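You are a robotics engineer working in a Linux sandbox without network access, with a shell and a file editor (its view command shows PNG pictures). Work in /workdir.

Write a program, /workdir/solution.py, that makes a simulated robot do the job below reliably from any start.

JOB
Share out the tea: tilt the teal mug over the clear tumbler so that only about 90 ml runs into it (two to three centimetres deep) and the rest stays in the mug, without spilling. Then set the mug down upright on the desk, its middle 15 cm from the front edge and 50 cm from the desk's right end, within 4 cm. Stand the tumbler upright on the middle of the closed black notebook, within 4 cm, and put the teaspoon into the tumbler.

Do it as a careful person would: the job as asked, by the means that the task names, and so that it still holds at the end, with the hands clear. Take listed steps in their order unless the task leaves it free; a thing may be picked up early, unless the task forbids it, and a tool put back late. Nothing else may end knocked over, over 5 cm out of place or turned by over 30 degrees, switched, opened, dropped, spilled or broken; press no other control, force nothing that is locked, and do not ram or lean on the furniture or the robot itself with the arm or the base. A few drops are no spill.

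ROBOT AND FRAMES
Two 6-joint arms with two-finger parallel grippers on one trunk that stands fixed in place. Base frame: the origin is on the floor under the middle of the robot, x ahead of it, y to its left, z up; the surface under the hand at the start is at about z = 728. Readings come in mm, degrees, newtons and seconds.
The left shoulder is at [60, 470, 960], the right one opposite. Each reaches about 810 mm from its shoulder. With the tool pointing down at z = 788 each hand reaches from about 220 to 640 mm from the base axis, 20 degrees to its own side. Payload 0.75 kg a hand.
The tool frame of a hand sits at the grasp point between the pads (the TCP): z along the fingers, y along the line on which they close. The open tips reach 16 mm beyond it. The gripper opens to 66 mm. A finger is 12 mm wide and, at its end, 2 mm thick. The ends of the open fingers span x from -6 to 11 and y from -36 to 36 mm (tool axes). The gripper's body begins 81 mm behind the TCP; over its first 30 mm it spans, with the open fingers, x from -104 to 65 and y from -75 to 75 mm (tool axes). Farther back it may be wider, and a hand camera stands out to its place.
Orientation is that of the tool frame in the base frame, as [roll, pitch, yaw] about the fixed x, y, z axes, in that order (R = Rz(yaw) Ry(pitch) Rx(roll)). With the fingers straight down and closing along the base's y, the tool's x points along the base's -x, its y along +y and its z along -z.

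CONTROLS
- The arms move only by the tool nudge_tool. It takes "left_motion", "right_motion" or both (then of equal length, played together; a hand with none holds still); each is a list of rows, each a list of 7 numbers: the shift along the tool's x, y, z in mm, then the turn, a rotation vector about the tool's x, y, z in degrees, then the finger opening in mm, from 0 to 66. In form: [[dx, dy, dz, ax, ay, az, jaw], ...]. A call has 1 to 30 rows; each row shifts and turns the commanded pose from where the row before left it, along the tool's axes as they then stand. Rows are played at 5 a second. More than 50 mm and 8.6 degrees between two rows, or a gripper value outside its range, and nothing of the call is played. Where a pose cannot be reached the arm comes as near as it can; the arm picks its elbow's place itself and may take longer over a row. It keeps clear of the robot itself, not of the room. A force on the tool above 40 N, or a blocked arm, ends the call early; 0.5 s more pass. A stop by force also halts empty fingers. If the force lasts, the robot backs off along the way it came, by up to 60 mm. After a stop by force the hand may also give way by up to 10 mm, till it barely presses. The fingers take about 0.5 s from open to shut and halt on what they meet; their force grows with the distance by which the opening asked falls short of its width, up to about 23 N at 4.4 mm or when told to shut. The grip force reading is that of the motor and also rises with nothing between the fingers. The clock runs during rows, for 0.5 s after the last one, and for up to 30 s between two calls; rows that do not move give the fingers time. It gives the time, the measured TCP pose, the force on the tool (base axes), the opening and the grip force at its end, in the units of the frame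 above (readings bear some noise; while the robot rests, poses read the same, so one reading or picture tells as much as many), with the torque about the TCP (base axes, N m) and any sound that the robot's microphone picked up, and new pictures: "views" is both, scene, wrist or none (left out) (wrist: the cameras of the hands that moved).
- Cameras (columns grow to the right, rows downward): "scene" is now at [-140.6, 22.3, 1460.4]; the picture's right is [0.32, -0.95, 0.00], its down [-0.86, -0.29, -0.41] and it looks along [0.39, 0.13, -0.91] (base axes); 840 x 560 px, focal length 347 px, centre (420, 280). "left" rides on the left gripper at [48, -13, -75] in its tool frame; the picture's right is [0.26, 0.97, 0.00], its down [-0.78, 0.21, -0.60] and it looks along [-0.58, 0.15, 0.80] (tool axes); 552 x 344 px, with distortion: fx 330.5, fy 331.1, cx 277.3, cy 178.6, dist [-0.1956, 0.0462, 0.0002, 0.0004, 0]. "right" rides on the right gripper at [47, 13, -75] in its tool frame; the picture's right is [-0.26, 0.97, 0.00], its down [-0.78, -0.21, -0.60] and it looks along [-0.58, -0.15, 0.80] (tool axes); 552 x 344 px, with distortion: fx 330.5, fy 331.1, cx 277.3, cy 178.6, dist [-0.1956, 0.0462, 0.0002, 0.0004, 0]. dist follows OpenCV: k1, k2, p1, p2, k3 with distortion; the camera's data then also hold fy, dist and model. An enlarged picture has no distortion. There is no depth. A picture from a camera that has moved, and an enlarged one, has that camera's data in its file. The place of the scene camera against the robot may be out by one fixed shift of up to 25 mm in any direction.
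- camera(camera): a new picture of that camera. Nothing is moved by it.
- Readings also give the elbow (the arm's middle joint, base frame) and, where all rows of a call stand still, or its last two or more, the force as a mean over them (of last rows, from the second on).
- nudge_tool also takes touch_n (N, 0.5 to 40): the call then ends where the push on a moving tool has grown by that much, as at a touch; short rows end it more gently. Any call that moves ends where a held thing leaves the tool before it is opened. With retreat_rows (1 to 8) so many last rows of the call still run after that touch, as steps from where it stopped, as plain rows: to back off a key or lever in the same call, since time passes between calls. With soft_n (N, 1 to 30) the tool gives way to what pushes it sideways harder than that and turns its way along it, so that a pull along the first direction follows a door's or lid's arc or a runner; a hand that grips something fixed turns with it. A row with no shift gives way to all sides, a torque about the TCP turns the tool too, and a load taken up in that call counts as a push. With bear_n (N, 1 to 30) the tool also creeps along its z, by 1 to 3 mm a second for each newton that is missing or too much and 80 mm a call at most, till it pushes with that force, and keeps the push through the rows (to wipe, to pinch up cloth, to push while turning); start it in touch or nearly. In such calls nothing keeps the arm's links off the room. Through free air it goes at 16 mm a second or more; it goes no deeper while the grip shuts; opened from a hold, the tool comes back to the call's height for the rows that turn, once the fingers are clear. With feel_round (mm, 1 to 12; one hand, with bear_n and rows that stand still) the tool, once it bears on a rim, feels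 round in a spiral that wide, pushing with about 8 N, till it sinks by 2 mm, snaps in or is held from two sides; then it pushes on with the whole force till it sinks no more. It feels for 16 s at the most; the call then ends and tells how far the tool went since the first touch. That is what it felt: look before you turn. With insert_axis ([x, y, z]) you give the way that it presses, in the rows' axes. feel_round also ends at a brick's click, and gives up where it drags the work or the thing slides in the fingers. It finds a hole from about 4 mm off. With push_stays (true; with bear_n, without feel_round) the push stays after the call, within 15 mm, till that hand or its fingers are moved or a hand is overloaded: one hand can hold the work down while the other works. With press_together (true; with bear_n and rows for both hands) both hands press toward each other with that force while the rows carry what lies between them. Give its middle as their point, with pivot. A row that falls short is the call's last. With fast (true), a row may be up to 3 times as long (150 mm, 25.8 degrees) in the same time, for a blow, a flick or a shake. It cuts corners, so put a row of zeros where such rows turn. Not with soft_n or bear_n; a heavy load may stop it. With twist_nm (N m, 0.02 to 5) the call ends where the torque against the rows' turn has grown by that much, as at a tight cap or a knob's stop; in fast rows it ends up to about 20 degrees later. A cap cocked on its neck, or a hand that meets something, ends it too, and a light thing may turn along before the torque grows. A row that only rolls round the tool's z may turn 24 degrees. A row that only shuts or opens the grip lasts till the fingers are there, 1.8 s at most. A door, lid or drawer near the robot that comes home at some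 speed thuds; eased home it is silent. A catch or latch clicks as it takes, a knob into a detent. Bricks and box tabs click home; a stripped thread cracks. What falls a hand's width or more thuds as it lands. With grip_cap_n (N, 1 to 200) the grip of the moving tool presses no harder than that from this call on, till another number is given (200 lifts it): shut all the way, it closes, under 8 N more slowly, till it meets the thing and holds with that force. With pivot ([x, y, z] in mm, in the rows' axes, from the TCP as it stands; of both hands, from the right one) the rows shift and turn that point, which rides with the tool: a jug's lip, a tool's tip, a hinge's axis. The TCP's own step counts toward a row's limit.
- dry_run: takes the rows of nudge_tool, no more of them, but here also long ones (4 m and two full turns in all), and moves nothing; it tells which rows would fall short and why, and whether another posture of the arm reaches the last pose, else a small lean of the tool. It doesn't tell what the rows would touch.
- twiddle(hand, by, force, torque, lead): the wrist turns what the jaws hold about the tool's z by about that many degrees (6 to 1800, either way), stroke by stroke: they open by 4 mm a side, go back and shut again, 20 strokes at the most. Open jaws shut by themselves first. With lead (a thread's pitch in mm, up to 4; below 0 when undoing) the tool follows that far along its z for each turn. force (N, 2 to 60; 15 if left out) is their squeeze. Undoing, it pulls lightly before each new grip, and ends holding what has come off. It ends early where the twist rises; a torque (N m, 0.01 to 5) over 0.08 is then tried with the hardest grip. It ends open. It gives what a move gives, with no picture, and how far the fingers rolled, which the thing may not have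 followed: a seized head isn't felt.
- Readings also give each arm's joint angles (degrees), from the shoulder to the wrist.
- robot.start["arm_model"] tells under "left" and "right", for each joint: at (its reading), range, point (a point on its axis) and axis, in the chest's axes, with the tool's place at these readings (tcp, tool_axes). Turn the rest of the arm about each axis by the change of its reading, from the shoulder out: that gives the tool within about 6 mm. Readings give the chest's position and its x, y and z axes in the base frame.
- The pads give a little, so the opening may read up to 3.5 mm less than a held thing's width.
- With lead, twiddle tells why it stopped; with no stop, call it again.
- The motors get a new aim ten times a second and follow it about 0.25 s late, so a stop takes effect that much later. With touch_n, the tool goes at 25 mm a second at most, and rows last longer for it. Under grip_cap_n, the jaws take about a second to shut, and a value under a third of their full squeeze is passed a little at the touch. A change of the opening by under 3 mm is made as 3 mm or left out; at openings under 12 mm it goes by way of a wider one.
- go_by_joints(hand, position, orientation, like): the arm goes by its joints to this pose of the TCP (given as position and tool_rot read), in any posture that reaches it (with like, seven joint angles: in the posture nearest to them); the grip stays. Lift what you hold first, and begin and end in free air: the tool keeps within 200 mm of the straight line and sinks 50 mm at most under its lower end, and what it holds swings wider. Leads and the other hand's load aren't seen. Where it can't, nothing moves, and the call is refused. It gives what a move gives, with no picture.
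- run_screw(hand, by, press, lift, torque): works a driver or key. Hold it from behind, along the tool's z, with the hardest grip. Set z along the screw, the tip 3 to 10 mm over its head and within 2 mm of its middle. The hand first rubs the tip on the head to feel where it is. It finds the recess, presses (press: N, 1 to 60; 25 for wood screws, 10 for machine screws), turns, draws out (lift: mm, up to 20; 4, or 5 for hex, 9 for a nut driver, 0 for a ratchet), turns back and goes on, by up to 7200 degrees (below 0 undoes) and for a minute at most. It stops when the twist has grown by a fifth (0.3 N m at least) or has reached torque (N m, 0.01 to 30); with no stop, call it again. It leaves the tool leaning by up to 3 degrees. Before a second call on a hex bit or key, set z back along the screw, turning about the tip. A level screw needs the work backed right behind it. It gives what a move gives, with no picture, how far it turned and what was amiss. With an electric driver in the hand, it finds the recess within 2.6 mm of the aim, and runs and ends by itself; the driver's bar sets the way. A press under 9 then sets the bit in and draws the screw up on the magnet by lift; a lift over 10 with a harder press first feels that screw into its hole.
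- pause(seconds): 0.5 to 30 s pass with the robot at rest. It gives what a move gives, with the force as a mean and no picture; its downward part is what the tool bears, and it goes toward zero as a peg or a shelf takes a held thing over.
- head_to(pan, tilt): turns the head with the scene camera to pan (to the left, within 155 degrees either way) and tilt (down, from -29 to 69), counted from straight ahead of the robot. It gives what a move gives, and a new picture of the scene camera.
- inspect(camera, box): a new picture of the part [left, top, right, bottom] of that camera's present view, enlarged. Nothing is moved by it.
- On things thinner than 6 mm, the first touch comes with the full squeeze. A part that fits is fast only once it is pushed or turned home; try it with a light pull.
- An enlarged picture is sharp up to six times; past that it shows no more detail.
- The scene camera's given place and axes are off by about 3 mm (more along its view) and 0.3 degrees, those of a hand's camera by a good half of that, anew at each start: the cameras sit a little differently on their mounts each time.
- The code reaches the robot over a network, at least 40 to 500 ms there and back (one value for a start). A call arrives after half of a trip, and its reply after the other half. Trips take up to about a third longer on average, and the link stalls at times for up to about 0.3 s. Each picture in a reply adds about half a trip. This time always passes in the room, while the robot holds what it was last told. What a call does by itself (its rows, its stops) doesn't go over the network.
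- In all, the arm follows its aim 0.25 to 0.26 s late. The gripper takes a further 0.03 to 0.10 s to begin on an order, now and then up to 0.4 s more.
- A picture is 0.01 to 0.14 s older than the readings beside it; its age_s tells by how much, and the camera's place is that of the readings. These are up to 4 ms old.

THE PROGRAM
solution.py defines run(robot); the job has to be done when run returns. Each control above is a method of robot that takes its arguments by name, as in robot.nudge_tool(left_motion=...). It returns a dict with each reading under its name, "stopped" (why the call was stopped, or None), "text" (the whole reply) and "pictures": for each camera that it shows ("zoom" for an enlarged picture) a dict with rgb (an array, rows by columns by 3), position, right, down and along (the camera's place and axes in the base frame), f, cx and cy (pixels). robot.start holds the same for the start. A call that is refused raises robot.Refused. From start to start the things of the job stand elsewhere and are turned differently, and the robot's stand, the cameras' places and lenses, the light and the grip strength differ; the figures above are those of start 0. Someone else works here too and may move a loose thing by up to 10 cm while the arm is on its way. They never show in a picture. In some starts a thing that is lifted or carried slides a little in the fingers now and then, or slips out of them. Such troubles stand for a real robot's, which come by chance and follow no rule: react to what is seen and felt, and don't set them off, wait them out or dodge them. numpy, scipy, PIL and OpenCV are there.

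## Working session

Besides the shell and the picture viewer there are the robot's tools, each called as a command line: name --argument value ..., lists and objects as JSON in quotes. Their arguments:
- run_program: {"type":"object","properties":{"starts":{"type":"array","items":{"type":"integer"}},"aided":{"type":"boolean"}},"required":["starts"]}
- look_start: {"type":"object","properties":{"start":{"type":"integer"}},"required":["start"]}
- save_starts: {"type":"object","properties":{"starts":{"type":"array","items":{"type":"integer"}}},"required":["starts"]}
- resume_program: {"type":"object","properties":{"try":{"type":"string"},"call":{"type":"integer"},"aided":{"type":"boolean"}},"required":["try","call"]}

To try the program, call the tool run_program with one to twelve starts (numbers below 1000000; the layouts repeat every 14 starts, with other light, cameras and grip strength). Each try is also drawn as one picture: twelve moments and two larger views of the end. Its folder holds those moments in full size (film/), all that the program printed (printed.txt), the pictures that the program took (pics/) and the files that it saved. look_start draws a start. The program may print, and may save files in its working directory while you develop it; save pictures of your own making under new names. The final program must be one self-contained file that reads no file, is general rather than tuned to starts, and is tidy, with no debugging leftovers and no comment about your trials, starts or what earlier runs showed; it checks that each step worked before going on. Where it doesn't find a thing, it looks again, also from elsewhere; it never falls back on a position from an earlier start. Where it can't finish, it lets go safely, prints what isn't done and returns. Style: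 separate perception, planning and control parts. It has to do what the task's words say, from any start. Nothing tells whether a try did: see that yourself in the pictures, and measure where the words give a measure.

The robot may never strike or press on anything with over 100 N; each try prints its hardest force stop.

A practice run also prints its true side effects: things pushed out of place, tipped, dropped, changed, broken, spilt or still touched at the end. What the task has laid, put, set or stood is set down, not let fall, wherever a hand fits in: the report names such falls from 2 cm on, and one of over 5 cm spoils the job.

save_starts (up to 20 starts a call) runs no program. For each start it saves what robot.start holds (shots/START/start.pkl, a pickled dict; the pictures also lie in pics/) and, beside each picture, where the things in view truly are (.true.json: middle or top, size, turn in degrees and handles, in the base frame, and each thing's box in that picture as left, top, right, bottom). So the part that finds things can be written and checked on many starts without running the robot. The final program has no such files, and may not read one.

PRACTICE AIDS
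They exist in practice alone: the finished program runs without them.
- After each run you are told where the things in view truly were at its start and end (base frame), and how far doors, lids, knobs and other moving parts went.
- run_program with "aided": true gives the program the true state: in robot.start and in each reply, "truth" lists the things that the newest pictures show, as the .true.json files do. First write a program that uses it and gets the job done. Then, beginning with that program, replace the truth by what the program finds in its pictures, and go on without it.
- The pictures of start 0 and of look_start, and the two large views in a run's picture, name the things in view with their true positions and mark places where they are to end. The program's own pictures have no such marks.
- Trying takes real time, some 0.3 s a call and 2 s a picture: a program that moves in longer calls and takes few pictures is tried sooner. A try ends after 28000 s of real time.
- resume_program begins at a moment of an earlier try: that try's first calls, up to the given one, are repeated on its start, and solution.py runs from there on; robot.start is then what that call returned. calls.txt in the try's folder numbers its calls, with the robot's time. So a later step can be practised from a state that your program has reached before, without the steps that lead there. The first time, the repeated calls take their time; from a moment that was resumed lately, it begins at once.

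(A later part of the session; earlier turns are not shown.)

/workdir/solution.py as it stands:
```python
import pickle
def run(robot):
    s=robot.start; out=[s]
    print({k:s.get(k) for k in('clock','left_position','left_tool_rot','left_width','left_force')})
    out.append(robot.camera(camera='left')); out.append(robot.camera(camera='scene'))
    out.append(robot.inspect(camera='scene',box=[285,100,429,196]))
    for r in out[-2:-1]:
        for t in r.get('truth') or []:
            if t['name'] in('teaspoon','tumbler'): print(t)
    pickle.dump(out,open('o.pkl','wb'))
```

resume_program --try "036_start40014" --call 139 --aided true

```text
start 40014: the program ran to its end; ended at 301 s after 3 calls; force stops 0; side effects: spoon is still touched; picture: runs/038_start40014/film.png
truly, at the start (base frame, mm): mug middle [302.0, -214.0, 775.0], turned 112.0 degrees; tumbler middle [307.0, -40.0, 774.0], turned 133.0 degrees; desk front top [335.0, -100.0, 728.0], turned -90.0 degrees; notebook middle [383.0, 137.0, 734.0], turned -100.0 degrees; teaspoon middle [364.0, 315.0, 735.0], turned 103.0 degrees; monitor power button middle [671.0, -215.0, 868.0], slid to -0.0 (shut 0.0, open 2.0); memory card middle [496.0, -168.0, 729.0], turned -78.0 degrees; usb stick middle [579.0, -172.0, 732.0], turned -105.0 degrees; input one release tab middle [701.0, -310.0, 857.0], turned to -0.0 degrees (shut 0.0, open 30.0); wireless mouse middle [595.0, -338.0, 752.0], turned -104.0 degrees; keypad zero key middle [533.0, -66.0, 736.0], slid to -0.0 (shut 0.0, open 2.0); input two release tab middle [693.0, -352.0, 857.0], turned to -0.0 degrees (shut 0.0, open 30.0); input one gain knob middle [696.0, -331.0, 849.0], turned to 0.0 degrees (shut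 0.0, open 270.0); right speaker power switch middle [669.0, -483.0, 1109.0], turned to -11.0 degrees (shut -11.0, open 11.0); left mouse button middle [627.0, -330.0, 762.0], slid to -0.0 (shut 0.0, open 1.0); input two gain knob middle [689.0, -373.0, 849.0], turned to 0.0 degrees (shut 0.0, open 270.0)
truly, at the end (base frame, mm): mug middle [350.0, -271.0, 775.0], turned -167.0 degrees; tumbler middle [376.0, 135.0, 787.0], turned 135.0 degrees; desk front top [335.0, -100.0, 728.0], turned -90.0 degrees; notebook middle [383.0, 137.0, 734.0], turned -100.0 degrees; teaspoon middle [318.0, 126.0, 822.0], turned 38.0 degrees; space bar middle [529.0, 143.0, 736.0], slid to -0.0 (shut 0.0, open 2.0); altgr key middle [530.0, 73.0, 736.0], slid to -0.0 (shut 0.0, open 2.0); menu key middle [531.0, 50.0, 736.0], slid to -0.0 (shut 0.0, open 2.0); n key middle [548.0, 135.0, 738.0], slid to -0.0 (shut 0.0, open 2.0); m key middle [548.0, 117.0, 738.0], slid to -0.0 (shut 0.0, open 2.0); comma key middle [549.0, 99.0, 738.0], slid to -0.0 (shut 0.0, open 2.0); point key middle [549.0, 82.0, 738.0], slid to -0.0 (shut 0.0, open 2.0); right ctrl key middle [531.0, 27.0, 736.0], slid to -0.0 (shut 0.0, open 2.0); slash key middle [549.0, 64.0, 738.0], slid to -0.0 (shut 0.0, open 2.0); x key middle [546.0, 205.0, 738.0], slid to -0.0 (shut 0.0, open 2.0); j key middle [567.0, 126.0, 739.0], slid to -0.0 (shut 0.0, open 2.0)
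truly, parts that move: monitor power button slides from 0 (shut) to 2 (open) mm: -0 at the start, -0 to -0 on the way, -0 at the end; input one release tab turns from 0 (shut) to 30 (open) degrees: -0 at the start, -0 to -0 on the way, -0 at the end; keypad zero key slides from 0 (shut) to 2 (open) mm: -0 at the start, -0 to -0 on the way, -0 at the end; input two release tab turns from 0 (shut) to 30 (open) degrees: -0 at the start, -0 to -0 on the way, -0 at the end; input one gain knob turns from 0 (shut) to 270 (open) degrees: 0 at the start, 0 to 0 on the way, 0 at the end; right speaker power switch turns from -11 (shut) to 11 (open) degrees: -11 at the start, -11 to -11 on the way, -11 at the end; left mouse button slides from 0 (shut) to 1 (open) mm: -0 at the start, -0 to -0 on the way, -0 at the end; input two gain knob turns from 0 (shut) to 270 (open) degrees: 0 at the start, 0 to 0 on the way, 0 at the end
{'clock': 299.0, 'left_position': [328.4, 122.6, 861.0], 'left_tool_rot': [-179.6, -75.8, -135.7], 'left_width': 6.8, 'left_force': [-13.5, 6.0, 6.3]}
{'name': 'tumbler', 'centre': [376.0, 135.0, 787.0], 'size': [80.0, 78.0, 92.0], 'yaw': 135.0, 'tilt': 0, 'foot_top_z': [741.0, 833.0]}
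{'name': 'teaspoon', 'centre': [318.0, 126.0, 822.0], 'size': [140.0, 29.0, 14.0], 'yaw': 38.0, 'tilt': 81, 'foot_top_z': [752.0, 893.0], 'handles': [[315.0, 124.0, 841.0]]}
```

```bash
cd /workdir; cp dev/good_v28.py solution.py; cd dev; diff -r src src_v28 && echo same; wc -l src/*; ls ../runs | tail -5
```

```text
same
   94 src/a_head.py
  183 src/b_view.py
  397 src/c_things.py
  418 src/d_plan.py
  165 src/e_arm.py
  463 src/f_job.py
 1720 total
036_start40012
036_start40013
036_start40014
037_start40014
038_start40014
```

```bash
cd /workdir/dev; cat src/a_head.py src/b_view.py
```

```text
"""Share out the tea: pour 90 ml from the mug into the tumbler, set the mug down at its
place, stand the tumbler on the notebook and put the teaspoon into it.

Lengths are in millimetres, angles in degrees, volumes in millilitres, places in the base frame.
"""
from collections import Counter, namedtuple
from contextlib import suppress
from functools import cached_property
from itertools import product

import cv2
import numpy as np
from scipy.spatial.transform import Rotation

# The job
SHARE = 90.0
MUG_FROM_FRONT, MUG_FROM_END = 150.0, 500.0

# The desk and the black platform that carries the arms
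DESK = 728.0
PLATFORM_TOP, PLATFORM_FRONT, PLATFORM_SIDE = 833.0, 179.0, 600.0

# The things
MUG_HEIGHT, MUG_RADIUS, MUG_BORE, MUG_DEPTH, HANDLE_REACH = 96.0, 38.4, 34.3, 87.0, 77.0
TUMBLER_HEIGHT, TUMBLER_RADIUS, TUMBLER_FOOT, TUMBLER_BORE, TUMBLER_DEPTH = 90.7, 38.6, 36.0, 33.3, 77.7
MUG_SECTION, TUMBLER_SECTION = np.pi * MUG_BORE ** 2 / 1000, np.pi * TUMBLER_BORE ** 2 / 1000
NOTEBOOK_LENGTH, NOTEBOOK_WIDTH, NOTEBOOK_THICKNESS = 210.0, 155.0, 13.0
SPOON_LENGTH = 140.0

# A finger: its tip beyond the tool's origin, its middle and width along the tool's x, the slant of its edges
FINGER_TIP, FINGER_MIDDLE, FINGER_WIDTH, FINGER_TAPER = 16.0, 2.5, 12.0, 15.0


# ======================================================================================
# Geometry
# ======================================================================================

UP = np.array([0.0, 0.0, 1.0])
Pose = namedtuple("Pose", "position axes")


def unit(v):
    v = np.asarray(v, float)
    return v / np.linalg.norm(v, axis=-1, keepdims=True)


def heading(degrees):
    """Level unit vector(s) at an angle from the base's x."""
    a = np.radians(degrees)
    return np.stack([np.cos(a), np.sin(a), np.zeros_like(a)], -1)


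def bearing(v):
    return float(np.degrees(np.arctan2(v[1], v[0])))


def wrap(degrees):
    return (degrees + 180.0) % 360.0 - 180.0


def turn(vector):
    """Rotation matrix of a rotation vector."""
    return Rotation.from_rotvec(vector, degrees=True).as_matrix()


def turn_vector(matrix):
    return Rotation.from_matrix(matrix).as_rotvec(degrees=True)


def turn_onto(a, b):
    """The least rotation that takes unit vector a to b."""
    normal = np.cross(a, b)
    return turn(unit(normal + 1e-12) * np.degrees(np.arctan2(np.linalg.norm(normal), a @ b)))


def tilt_of(axis):
    return float(np.degrees(np.arccos(np.clip(axis[2], -1, 1))))


def at_height(point, z):
    return np.array([point[0], point[1], z], float)


def gap(a, b):
    """Level distance between two points."""
    return float(np.hypot(a[0] - b[0], a[1] - b[1]))


def circle(centre, axis, radius, count=90):
    """Points of a circle and their outward directions."""
    outward = heading(np.linspace(0, 360, count, endpoint=False)) @ turn_onto(UP, axis).T
    return centre + radius * outward, outward


# ======================================================================================
# Perception: pictures and outline fitting
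# ======================================================================================

class View:
    """One picture with the pose and lens of its camera."""

    def __init__(self, picture, shift=(0, 0, 0)):
        self.rgb = picture["rgb"].astype(np.float32)
        self.height, self.width = self.rgb.shape[:2]
        self.position = np.asarray(picture["position"], float) + shift
        self.axes = np.array([picture["right"], picture["down"], picture["along"]], float)
        self.focal = np.array([picture["f"], picture.get("fy", picture["f"])])
        self.centre = np.array([picture["cx"], picture["cy"]]) - 0.5
        self.k1, self.k2 = picture["dist"][:2] if "dist" in picture else (0.0, 0.0)
        self.blocked = np.zeros((self.height, self.width), np.uint8)

    def project(self, points):
        local = (points - self.position) @ self.axes.T
        flat = local[..., :2] / np.maximum(local[..., 2:], 1e-3)
        r2 = np.minimum((flat ** 2).sum(-1, keepdims=True), 2.0)
        return flat * (1 + self.k1 * r2 + self.k2 * r2 ** 2) * self.focal + self.centre

    def on_plane(self, pixels, z):
        """Where the rays of these pixels meet the level plane at height z."""
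        flat = bent = (np.asarray(pixels, float) - self.centre) / self.focal
        for _ in range(8):
            r2 = (flat ** 2).sum(-1, keepdims=True)
            flat = bent / (1 + self.k1 * r2 + self.k2 * r2 ** 2)
        ray = flat @ self.axes[:2] + self.axes[2]
        return self.position + ray * (z - self.position[2]) / ray[..., 2:]

    def scale(self, points):
        """Pixels per millimetre at these points."""
        return self.focal[0] / ((points - self.position) @ self.axes[2])

    def silhouette(self, points):
        """The pixels covered by the convex body that these points span."""
        corners = np.clip(self.project(points), -1e4, 1e4).round().astype(np.int32)
        return cv2.fillConvexPoly(np.zeros_like(self.blocked), cv2.convexHull(corners), 1)

    def block_black(self):
        """Blocks out black patches, such as a hand, all but their borders."""
        black = (self.rgb.max(-1) < 90) & (np.ptp(self.rgb, axis=-1) < 25)
        self.blocked |= cv2.dilate(cv2.erode(black.astype(np.uint8), np.ones((13, 13))), np.ones((9, 9)))

    def shows(self, pixels, margin=1):
        inside = ((pixels >= margin) & (pixels <= [self.width - 1 - margin, self.height - 1 - margin])).all(-1)
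        return inside & (sample(self.blocked, pixels) == 0)

    def behind_platform(self, points):
        """Which of these points the platform hides."""
        reach = (PLATFORM_TOP - self.position[2]) / np.minimum(points[..., 2:] - self.position[2], -1e-3)
        crossing = self.position + reach * (points - self.position)
        covered = (crossing[..., 0] < PLATFORM_FRONT + 6) & (np.abs(crossing[..., 1]) < PLATFORM_SIDE + 6)
        return covered & (points[..., 2] < PLATFORM_TOP - 30)

    def top_view(self, image, centre, size, step, angle=0.0):
        """An image resampled on a level grid (rows along the angle): values, what is seen, points."""
        rows, columns = (np.arange(-half, half + 1) * step for half in (int(s / 2 / step) for s in size))
        points = centre + rows[:, None, None] * heading(angle) + columns[None, :, None] * heading(angle + 90)
        blur = 0.4 * step * abs(self.scale(centre))
        pixels = self.project(points)
        values = sample(cv2.GaussianBlur(image, (0, 0), min(blur, 4.0)) if blur > 0.5 else image, pixels)
        return values, self.shows(pixels) & ~self.behind_platform(points), points

    @cached_property
    def _smooth(self):
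        return np.moveaxis(cv2.GaussianBlur(self.rgb, (0, 0), 0.7), -1, 0)

    @cached_property
    def red(self):
        return np.log(self._smooth[0] + 15)

    @cached_property
    def light(self):
        return np.log(self._smooth.sum(0) + 30)

    @cached_property
    def teal(self):
        r, g, b = self._smooth
        return 3 * ((g + b) / 2 - r) / (r + g + b + 30)

    @cached_property
    def white(self):
        """Higher on the mug's rim than on its body, even where that glares."""
        return self.red - np.maximum(self.teal, 0)

    @cached_property
    def warmth(self):
        """High on wood, low on metal and on anything grey or black."""
        r, _, b = self._smooth
        return (r - b) / (r + b + 40)


def sample(image, pixels):
    pixels = np.clip(pixels, -1e4, 1e4).astype(np.float32)
    if pixels.ndim == 2:
        return sample(image, pixels[None])[0]
    return cv2.remap(image, pixels[..., 0], pixels[..., 1], cv2.INTER_LINEAR, borderMode=cv2.BORDER_REPLICATE)


def ramp(values, low, high):
    return np.clip((values - low) / (high - low), 0, 1)


def correlate(values, template):
    """The mean of the values under a template, at every place."""
    template = (template / template.sum()).astype(np.float32)
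    return cv2.filter2D(values.astype(np.float32), -1, template, borderType=cv2.BORDER_CONSTANT)


# A stretch of a thing's outline. The image falls outward across it or, where ridge gives a
# half width, is darkest on it. It lies pad beyond the points, as the edge of a rounded body does.
Contour = namedtuple("Contour", "points outward image ridge pad", defaults=(0.0, 0.0))
Fit = namedtuple("Fit", "params quality")


def contour_pixels(view, contour):
    """Pixels of a contour and its outward normals in the picture."""
    pixels = view.project(contour.points)
    along = unit(np.gradient(pixels, axis=0) + 1e-9)
    normals = np.stack([along[:, 1], -along[:, 0]], 1)
    away = view.project(contour.points + contour.outward) - pixels
    normals *= np.where((normals * away).sum(1, keepdims=True) < 0, -1, 1)
    return pixels + normals * contour.pad * view.scale(contour.points)[:, None], normals


def search_edges(view, contour, reach):
    """For each contour point, the best edge or ridge along its normal."""
    pixels, normals = contour_pixels(view, contour)
    scale = float(np.clip(np.median(view.scale(contour.points)), 0.1, 8))
    span = max(2, round(2 * contour.ridge * scale)) if contour.ridge else 3
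    count = int(2 * max(reach * scale, 2.0)) + span
    offsets = np.arange(-count, count + 1) / 2
    places = pixels[:, None] + offsets[None, :, None] * normals[:, None]
    profile = cv2.GaussianBlur(sample(contour.image, places), (0, 0), 1.2, sigmaY=0.01)
    inner, middle, outer = profile[:, :-2 * span], profile[:, span:-span], profile[:, 2 * span:]
    response = np.minimum(inner, outer) - middle if contour.ridge else inner - outer
    places, offsets = places[:, span:-span], offsets[span:-span]
    response = response * view.shows(places, 3)
    best = (response * (1 - 0.5 * (offsets / offsets[-1]) ** 2)).argmax(1)
    strength = response[np.arange(len(best)), best]
    near = np.abs(np.arange(len(offsets)) - best[:, None]) <= span
    weight = (np.maximum(response - 0.6 * strength[:, None], 0) + 1e-9) * near
    found = (weight * offsets).sum(1) / weight.sum(1)
    usable = view.shows(pixels, 3) & ~view.behind_platform(contour.points)
    return pixels + found[:, None] * normals, normals, strength, usable


def fit_outline(view, outline, start, spread, reaches, contrast=0.12, in_view=0.4):
    """Moves a model's outline onto the picture's edges, seeking as far as each reach in turn.

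    outline(params) gives the contours, and spread how far each parameter may be from its start.
    The quality is the share of the outline in view that ends on an edge; at least in_view of it should be.
    """
    start, spread = np.asarray(start, float), np.asarray(spread, float)
    params = start.copy()
    for reach in reaches:
        contours = outline(params)
        found, normals, strength, usable = map(np.concatenate, zip(*(search_edges(view, c, reach) for c in contours)))
        weight = ramp(strength, contrast, 2 * contrast) * usable
        scale = abs(float(np.median(view.scale(contours[0].points))))
        noise = max(0.5, 0.2 * reach * scale)

        def misses(p):
            return ((np.concatenate([contour_pixels(view, c)[0] for c in outline(p)]) - found) * normals).sum(1)

        miss, change = misses(params), np.zeros(len(params))
        slope = np.stack([(misses(params + nudge) - miss) / 0.01 for nudge in 0.01 * np.eye(len(params))], 1)
        for _ in range(10):
            trust = weight / (noise ** 2 + (miss + slope @ change) ** 2)
            change = -np.linalg.solve(slope.T @ (trust[:, None] * slope) + np.diag(spread ** -2.0),
                                      slope.T @ (trust * miss) + (params - start) / spread ** 2)
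        params = params + change
    agree = (np.abs(misses(params)) < max(1.5, 0.8 * scale)) & (weight > 0.3)
    return Fit(params, agree.sum() / max(usable.sum(), in_view * len(usable)))


def best_fit(fits):
    return max(fits, key=lambda fit: fit.quality)
```

```bash
cd /workdir/dev; cat src/c_things.py
```

```text
# ======================================================================================
# Perception: the things
# ======================================================================================

Vessel = namedtuple("Vessel", "rim axis handle", defaults=(UP, None))
Flat = namedtuple("Flat", "centre yaw")
Edge = namedtuple("Edge", "point outward")


def camera_shift(view, guess=(0, 0, 0), spread=(25, 25, 25)):
    """How far the head camera lies from its given place, by the edges of the robot's platform."""
    def outline(shift):
        front = np.linspace([PLATFORM_FRONT, -520, PLATFORM_TOP], [PLATFORM_FRONT, 520, PLATFORM_TOP], 60)
        contours = [Contour(front - shift, heading(0), -view.red)]
        for sign in (-1, 1):
            side = np.linspace([-160, 0, 0], [160, 0, 0], 50) + [0, sign * PLATFORM_SIDE, PLATFORM_TOP]
            contours.append(Contour(side - shift, heading(90 * sign), -view.red))
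        return contours

    fit = fit_outline(view, outline, guess, spread, [45, 25, 12, 6, 3], contrast=0.2)
    return fit.params if fit.quality > 0.4 else None


def mug_outline(view, rim, axis, count=90):
    """The white rim, the two sides and the rounded foot of the mug."""
    toward = view.position - rim
    above = toward @ axis
    toward = toward - above * axis
    nearness = min(MUG_RADIUS / np.linalg.norm(toward), 0.99)
    toward = unit(toward)
    across = np.cross(axis, toward)
    contours = [Contour(*circle(rim - 0.3 * axis, axis, MUG_RADIUS - 0.4, count), view.white)]
    for sign in (-1, 1):
        outward = nearness * toward + sign * np.sqrt(1 - nearness ** 2) * across
        side = rim + MUG_RADIUS * outward - np.linspace(8, MUG_HEIGHT - 10, 25)[:, None] * axis
        contours.append(Contour(side, outward, view.teal))
    arc = np.linspace(-1, 1, 40)
    arc = arc * np.arccos(nearness) if above > -MUG_HEIGHT else np.pi + arc * np.arccos(-nearness)
    outward = np.cos(arc)[:, None] * toward + np.sin(arc)[:, None] * across
    rounding = 8.0
    foot = rim - (MUG_HEIGHT - rounding) * axis + (MUG_RADIUS - rounding) * outward
    return contours + [Contour(foot, outward - axis, view.teal, pad=rounding)]


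def teal_blobs(view, z):
    """Places at height z of the teal patches that may belong to the mug, the largest first."""
    _, g, b = np.moveaxis(view.rgb, -1, 0)
    mask = (view.teal > 0.25) & (g > 0.75 * b) & (b > 0.6 * g) & (g > 40)
    _, _, stats, centres = cv2.connectedComponentsWithStats(mask.astype(np.uint8))
    places = view.on_plane(centres[1:], z)
    areas = stats[1:, cv2.CC_STAT_AREA] / view.scale(places) ** 2
    return [places[i] for i in np.argsort(-areas) if 200 < areas[i] < 20000 and np.linalg.norm(places[i, :2]) < 1000]


def rim_places(view, image, centre, size, ridge):
    """Places around a centre where a rim shows, as a dark ridge or a bright edge, the best first."""
    margin = int(TUMBLER_RADIUS) + 5
    values, seen, points = view.top_view(image, centre, np.add(size, 2 * margin), 1.0)
    values = np.where(seen, values, np.nan)
    rows, columns = np.subtract(values.shape, 2 * margin)

    def shifted(offset):
        row, column = margin + offset[:2].round().astype(int)
        return values[row:row + rows, column:column + columns]

    score = np.zeros((rows, columns), np.float32)
    for outward in heading(np.arange(0, 360, 6)):
        inner, middle, outer = (shifted(outward * (TUMBLER_RADIUS + d)) for d in (-3, 0, 3))
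        response = np.minimum(inner, outer) - middle if ridge else (inner - outer) / 3
        score += np.nan_to_num(np.clip(response, -0.03, 0.15))
    places = []
    for _ in range(3):
        row, column = np.unravel_index(score.argmax(), score.shape)
        places.append(points[margin + row, margin + column])
        cv2.circle(score, (int(column), int(row)), 8, -9, -1)
    return places


def find_mug(view, near):
    """The mug standing on the desk near a place."""
    rim = at_height(near, DESK + MUG_HEIGHT)
    fit = best_fit(fit_outline(view, lambda p: mug_outline(view, p, UP), place, [20, 20, 1], [12, 8, 4, 2, 2])
                   for place in rim_places(view, view.red, rim, (150, 150), ridge=False))
    if fit.quality < 0.55:
        return None
    rim = at_height(fit.params, rim[2])
    return Vessel(rim, UP, handle_bearing(view, rim))


def find_held_mug(view, guess):
    """The mug in the air, near a guess. Its distance shows only in its size, so that is fitted last, on close edges."""
    sway, sight = turn_onto(UP, guess.axis), turn_onto(UP, unit(view.position - guess.rim))

    def pose(p):
        return guess.rim + sight @ p[:3], turn(sway @ [p[3], p[4], 0]) @ guess.axis

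    def outline(p):
        return mug_outline(view, *pose(p))

    fit = best_fit(fit_outline(view, outline, [*offset, 0, 0, 0], [20, 20, 1, 8, 8], [15, 12, 8, 4, 2])
                   for offset in ((0, 0), (15, 0), (-15, 0), (0, 15), (0, -15)))
    fit = fit_outline(view, outline, fit.params, [5, 5, 10, 3, 3], [2, 1, 1])
    return Vessel(*pose(fit.params)) if fit.quality > 0.52 else None


def mug_silhouette(view, rim):
    return view.silhouette(np.vstack([circle(rim + z * UP, UP, MUG_RADIUS + 2)[0] for z in (1, 6 - MUG_HEIGHT)]))


def handle_bearing(view, rim):
    """The way the handle points, from the teal that shows beside the mug's body."""
    evidence = ((view.teal > 0.12) - np.float32(0.4)) * (mug_silhouette(view, rim) == 0)
    evidence = cv2.GaussianBlur(evidence, (0, 0), 2 * view.scale(rim))
    arc = np.radians(np.linspace(-80, 80, 40))
    radii, drops = MUG_RADIUS + (HANDLE_REACH - 5 - MUG_RADIUS) * np.cos(arc), 44 + 30 * np.sin(arc)
    bearings = np.arange(-180, 180, 3.0)
    handles = rim + radii[None, :, None] * heading(bearings)[:, None] - drops[None, :, None] * UP
    return float(bearings[sample(evidence, view.project(handles)).sum(1).argmax()])


def glass_rim(view, rim, axis):
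    return [Contour(*circle(rim, axis, TUMBLER_RADIUS), view.light, ridge=2.0)]


def white_rim(view, rim, axis):
    return [Contour(*circle(rim, axis, MUG_RADIUS), view.red)]


def tea_below_rim(view, rim, bore, drops):
    """How far below a rim the tea stands, from where it meets the far wall."""
    outward = heading(bearing(rim - view.position) + np.linspace(-35, 35, 30))
    fit = best_fit(fit_outline(view, lambda p: [Contour(rim - p[0] * UP + bore * outward, outward, -view.light)],
                               [drop], [20], [6, 3, 2], contrast=0.08) for drop in drops)
    return float(fit.params[0]) if fit.quality > 0.52 else None


def tea_in_mug(view, mug):
    rim = fit_outline(view, lambda p: mug_outline(view, p, UP), mug.rim, [10, 10, 10], [3, 2, 2]).params
    drop = tea_below_rim(view, rim, MUG_BORE, range(20, 80, 10))
    return None if drop is None else MUG_SECTION * (MUG_DEPTH - drop)


def tea_in_tumbler(view, tumbler):
    drop = tea_below_rim(view, tumbler.rim, TUMBLER_BORE, range(30, 80, 8))
    return None if drop is None else TUMBLER_SECTION * (TUMBLER_DEPTH - drop)


def find_tumbler(view, near, size, tea, least=0.4):
    """The tumbler with so much tea in it, in an area around a place, if at least this share of it shows.

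    It stands on the desk, or else leans with its foot on the edge of something flat.
    """
    drop = TUMBLER_DEPTH - tea / TUMBLER_SECTION
    places = rim_places(view, view.light, at_height(near, DESK + TUMBLER_HEIGHT), size, ridge=True)

    def pose(p):
        axis = turn([p[3], p[4], 0]) @ UP
        return at_height(p, DESK + TUMBLER_HEIGHT * axis[2] + TUMBLER_FOOT * np.hypot(*axis[:2])), axis

    def outline(p):
        rim, axis = pose(p)
        rim, far = rim + p[2] * UP, heading(bearing(rim - view.position) + np.linspace(-80, 80, 45))
        level = Contour(rim - drop * axis + TUMBLER_BORE * far, far, -view.light)
        return glass_rim(view, rim, axis) + [level] * (tea > 0)

    def fit_with(lean, reaches):
        return best_fit(fit_outline(view, outline, [*place[:2], 0, 0, 0], [10, 10, 1, lean, lean], reaches, 0.06)
                        for place in places)

    standing, leaning = fit_with(0.01, [3, 2, 2]), fit_with(9, [12, 8, 4, 2, 2])
    fit = leaning if leaning.quality > max(standing.quality + 0.25, 0.6) else standing
    return Vessel(*pose(fit.params)) if fit.quality > least else None


def find_tumbler_on(view, notebook):
    """The tumbler on the black cover, where its rim is faint but its sides and the foot of its tea shine."""
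    top = notebook.centre[2] + TUMBLER_HEIGHT

    def outline(p):
        rim = at_height(p, top)
        toward = bearing(view.position - rim)
        contours = glass_rim(view, rim, UP)
        for outward in heading(toward + np.array([-86, 86])):
            side = np.linspace(TUMBLER_RADIUS * outward - 25 * UP, TUMBLER_FOOT * outward - 75 * UP, 25)
            contours.append(Contour(rim + side, outward, view.red))
        front = heading(toward + np.linspace(-45, 45, 30))
        foot = rim - TUMBLER_DEPTH * UP + (TUMBLER_BORE + 1) * front
        return contours + [Contour(foot, front - UP, view.red)]

    steps = np.arange(-84, 85, 14)
    fit = best_fit(fit_outline(view, outline, notebook.centre[:2] + offset, [15, 15], [9, 4, 2, 2], contrast=0.06)
                   for offset in product(steps, steps))
    return Vessel(at_height(fit.params, top)) if fit.quality > 0.45 else None


def find_rim(view, guess, outline, reach):
    """A vessel's rim as a hand's camera sees it, within reach of a guess."""
    sway = turn_onto(UP, guess.axis)

    def pose(p):
        return guess.rim + p[:3], turn(sway @ [p[3], p[4], 0]) @ guess.axis

    steps = np.arange(-(reach // 10), reach // 10 + 1) * 10
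    fit = best_fit(fit_outline(view, lambda p: outline(view, *pose(p)), [*sway @ [a, b, 0], 0, 0], [15, 15, 10, 3, 3],
                               [8, 4, 2, 2], contrast=0.08) for a, b in product(steps, steps))
    return Vessel(*pose(fit.params), guess.handle) if fit.quality > 0.45 else None


def find_gripped_mug(view, gripped, tool):
    """The mug as the camera of the hand that holds it sees it; it may have slid and swung since it was gripped."""
    def pose(p):
        swing = turn(tool.axes @ [p[3], p[4], 0])
        rim = gripped.rim + tool.axes @ [p[0], p[1], 0] - p[2] * gripped.axis
        return tool.position + swing @ (rim - tool.position), swing @ gripped.axis

    bite = (gripped.rim - tool.position) @ gripped.axis + FINGER_TIP
    fits = [fit_outline(view, lambda p: mug_outline(view, *pose(p), count=240), [shift, 0, slide, 0, swing],
                        [4, 1.5, 10, 1.5, 6], [6, 4, 2, 2], contrast=0.08, in_view=0.2)
            for shift, slide, swing in product((-6, 0, 6), np.arange(0, bite, 8), (0, -14, 14))]
    fit = best_fit(fit._replace(quality=fit.quality * (fit.params[2] < bite + 3)) for fit in fits)
    return Vessel(*pose(fit.params)) if fit.quality > 0.5 else None


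def template_grid(half, step, yaw):
    """Coordinates along and across a thing with this yaw, for the cells of a template."""
    x, y = np.meshgrid(*[np.arange(-int(half / step), int(half / step) + 1) * step] * 2, indexing="ij")
    c, s, _ = heading(yaw)
    return c * x + s * y, c * y - s * x


def best_match(scorer, yaws, points):
    """Score, place and yaw of the best cell that a scorer gives over all yaws."""
    matches = []
    for yaw in yaws:
        score = scorer(yaw)
        matches.append((float(score.max()), points[np.unravel_index(score.argmax(), score.shape)], float(yaw)))
    return max(matches, key=lambda match: match[0])


def find_notebook(view, near, size, least=0.42):
    """The black notebook, within an area around a place, if at least this share of it shows."""
    top, step = DESK + NOTEBOOK_THICKNESS, 4.0
    rgb, seen, points = view.top_view(view.rgb, at_height(near, top), np.add(size, 280), step)
    brightness = rgb.max(-1)
    dark = (1 - 2 * ramp(brightness / np.median(brightness[seen]), 0.45, 0.7)) * seen

    def scorer(yaw):
        along, across = template_grid(160, step, yaw)
        beyond = np.maximum(np.abs(along) - NOTEBOOK_LENGTH / 2, np.abs(across) - NOTEBOOK_WIDTH / 2)
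        return np.minimum(correlate(dark, beyond < -2), correlate(-dark, (beyond > 4) & (beyond < 20)) + 0.2)

    score, centre, yaw = best_match(scorer, range(0, 180, 4), points)

    def outline(p):
        contours = []
        for quarter in range(4):
            depth, width = (NOTEBOOK_LENGTH, NOTEBOOK_WIDTH)[::-1 if quarter % 2 else 1]
            outward, along = heading(p[2] + 90 * quarter), heading(p[2] + 90 * quarter + 90)
            side = at_height(p, top) + outward * depth / 2 + np.linspace(-0.45, 0.45, 30)[:, None] * width * along
            contours.append(Contour(side, outward, -view.red))
        return contours

    fit = fit_outline(view, outline, [*centre[:2], yaw], [8, 8, 4], [12, 8, 6])
    return Flat(at_height(fit.params, top), fit.params[2]) if score > least else None


def spoon_shape(along):
    """Half width and height of the spoon at distances from its middle toward the bowl."""
    handle = np.interp(along, [-70, -67, -62, -45, 0, 18, 26], [0, 3.5, 4.5, 4.3, 2.8, 2.2, 3.5], left=-9, right=-9)
    bowl = 14.3 * np.sqrt(np.maximum(1 - ((along - 47) / 23) ** 2, 0))
    height = np.interp(along, [-70, -50, -20, 10, 25, 70], [2, 3, 8, 13, 11, 8])
    return np.where(along > SPOON_LENGTH / 2, -9, np.where(along > 24, np.maximum(bowl, handle), handle)), height


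def find_spoon(view, near, size, yaws=range(0, 360, 5)):
    """The teaspoon on the desk, within an area around a place; its yaw points to the bowl."""
    step = 1.5
    warmth, seen, points = view.top_view(view.warmth, at_height(near, DESK + 7), np.add(size, 170), step)
    wood = np.percentile(warmth[seen], 70) if seen.any() else 0
    if wood < 0.05:
        return None
    metal = ramp(1 - warmth / wood, 0.15, 0.55)
    metal, bare = np.where(seen, metal, 0.45), np.where(seen, 1 - metal, 0.65)

    def scorer(yaw):
        along, across = template_grid(86, step, yaw)
        beside = np.abs(across) - spoon_shape(along)[0]
        score = 1.0
        for part in (along < 22, along > 26):
            margins = [correlate(bare, part & (beside > 4) & (beside < 11) & (sign * across > 0)) for sign in (-1, 1)]
            score = score * np.maximum(correlate(metal, part & (beside < 0.5)) + np.minimum(*margins) - 1, 0)
        return np.sqrt(score)

    score, centre, yaw = best_match(scorer, yaws, points)

    def outline(p):
        along = np.r_[np.linspace(-69, 22, 40), 47 - 22.8 * np.cos(np.linspace(0.3, np.pi, 30))]
        half_width, height = spoon_shape(along)
        spine = p[:3] + along[:, None] * heading(p[3]) + height[:, None] * UP
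        sides = [spine + half_width[:, None] * heading(p[3] + side) for side in (-90, 90)]
        return [Contour(points, points - spine, -view.warmth) for points in sides]

    fit = fit_outline(view, outline, [*centre[:2], DESK, yaw], [6, 6, 2, 4], [5, 3, 2, 2], contrast=0.1 * wood)
    return Flat(at_height(fit.params, DESK), fit.params[3]) if score > max(0.3, 0.9 - fit.quality) else None


def changes(view, before, centre, size, centre_before=None):
    """Where a picture differs from an earlier one, on a level grid of millimetres; and the grid's points."""
    now, seen, points = view.top_view(view.rgb, centre, size, 1.0)
    then, seen_then, _ = before.top_view(before.rgb, centre if centre_before is None else centre_before, size, 1.0)
    ratio = np.log((now + 15) / (then + 15))
    ratio -= np.median(ratio[seen & seen_then], 0)
    return ramp(np.abs(ratio).max(-1), 0.25, 0.5) * (seen & seen_then), points


def find_held_spoon(view, before, frame):
    """The level shift of the held teaspoon's bowl from where a frame puts it, by a picture taken without it."""
    along = np.linspace(0, SPOON_LENGTH / 2, 50)
    half_width, height = spoon_shape(along)
    bowl = frame.position + frame.axes @ [47, 0, 8]
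    template = np.zeros((141, 141), np.uint8)
    for x, radius, z in zip(along, half_width, height):
        section = frame.position + np.array([[x, -radius, z], [x, radius, z], [x, 0, z - 0.5 * radius]]) @ frame.axes.T
        cells = view.on_plane(view.project(section), bowl[2]) - bowl + 70
        cv2.fillConvexPoly(template, cells[:, 1::-1].round().astype(np.int32), 1)
    template = cv2.morphologyEx(template, cv2.MORPH_CLOSE, np.ones((3, 3)))
    beside = cv2.distanceTransform(1 - template, cv2.DIST_L2, 3)
    changed, points = changes(view, before, bowl, (220, 220))
    score = (correlate(changed, template) - correlate(changed, (beside > 3) & (beside < 9)))[70:-70, 70:-70]
    return points[70:-70, 70:-70][np.unravel_index(score.argmax(), score.shape)] - bowl if score.max() > 0.3 else None


def spoon_shows_in(view, tumbler, before, tumbler_before):
    """Whether something has come to stand in the tumbler's tea since an earlier picture."""
    surface, surface_before = (vessel.rim - 0.55 * TUMBLER_HEIGHT * UP for vessel in (tumbler, tumbler_before))
    changed, points = changes(view, before, surface, (120, 120), surface_before)
    inside = np.linalg.norm(points - surface, axis=-1) < TUMBLER_BORE - 3
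    return cv2.erode(changed, np.ones((2, 2)))[inside].sum() > 30


def bare_wood(view, near, size, step):
    """The desk top around a place, seen from above: its colours and where it is bare."""
    rgb, seen, _ = view.top_view(view.rgb, at_height(near, DESK), size, step)
    warmth = (rgb[..., 0] - rgb[..., 2]) / (rgb[..., 0] + rgb[..., 2] + 40)
    wood = seen & (warmth > 0.6 * np.percentile(np.r_[0, warmth[seen]], 80))
    return rgb, cv2.erode(wood.astype(np.uint8), np.ones((9, 9))) > 0


def wood_grain(view, near):
    """The bearing of the desk's grain, which runs along it, taken toward the robot's right."""
    rgb, wood = bare_wood(view, near, (400, 700), 1.5)
    dx, dy = np.gradient(cv2.GaussianBlur(np.log(rgb.sum(-1) + 30), (0, 0), 1.5))
    slopes = (dx + 1j * dy)[wood]
    return float(np.degrees(np.angle((slopes ** 2 / (np.abs(slopes) ** 2 + 1e-5)).sum())) / 2 - 90)


def edge_lengths(view, centre, size, outward, desk_colour, beyond):
    """For lines square to a bearing: over how many millimetres each has the desk on its inside only."""
    step, band = 2.0, 5
    rgb, seen, points = view.top_view(view.rgb, centre, size, step, outward)
    colour = np.log(rgb + 12) - np.log(desk_colour + 12)
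    unlit = cv2.dilate((~seen | (rgb.max(-1) < 0.38 * desk_colour[0])).astype(np.uint8), np.ones((band, 1))) > 0
    tint = np.linalg.norm(colour - colour.mean(-1, keepdims=True), axis=-1)
    desk = ramp(tint, 0.24, 0.14) * ramp(colour.mean(-1), -0.45, -0.25) * ~unlit
    desk = ramp(cv2.blur(desk, (7, band)), 0.5, 0.9)
    colour, lasting = cv2.blur(colour, (3, band)), 1.0
    for rows in range(band + 1, band + 2 + int(beyond / step), band):
        change = ramp(np.linalg.norm(colour - np.roll(colour, -rows, 0), axis=-1), 0.15, 0.4)
        lasting = np.minimum(lasting, change * (1 - 0.8 * np.roll(desk, -rows, 0)))
    lengths = step * (desk * lasting * ~np.roll(unlit, -band - 1, 0)).sum(1)
    return lengths[:-rows], points[:-rows, points.shape[1] // 2] + (band + 1) / 2 * step * heading(outward)


def find_edge(view, inside, centre, size, outward, beyond):
    """The desk's edge that faces about this bearing: the first clear one in an area around a centre."""
    rgb, wood = bare_wood(view, inside, (250, 400), 2.0)
    if wood.sum() < 300:
        return None
    scans = [(*edge_lengths(view, at_height(centre, DESK), size, angle, np.median(rgb[wood], 0), beyond), angle)
             for angle in outward + np.arange(-6, 7)]
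    longest = max(lengths.max() for lengths, _, _ in scans)
    if longest < 70:
        return None
    lines = [(lengths[i], i, points[i], angle) for lengths, points, angle in scans
             for i in np.flatnonzero(lengths > 0.55 * longest)]
    first = min(line[1] for line in lines)
    _, _, point, angle = max((line for line in lines if line[1] < first + 20), key=lambda line: line[0])
    return Edge(point, angle)


def aim_by_landmark(view, pivot, seen_at, true_place):
    """Turns a hand's camera about the wrist so that a landmark shows at its true place."""
    correction = turn_onto(unit(seen_at - pivot), unit(true_place - pivot))
    view.position = true_place + correction @ (view.position - seen_at)
    view.axes = view.axes @ correction.T
```

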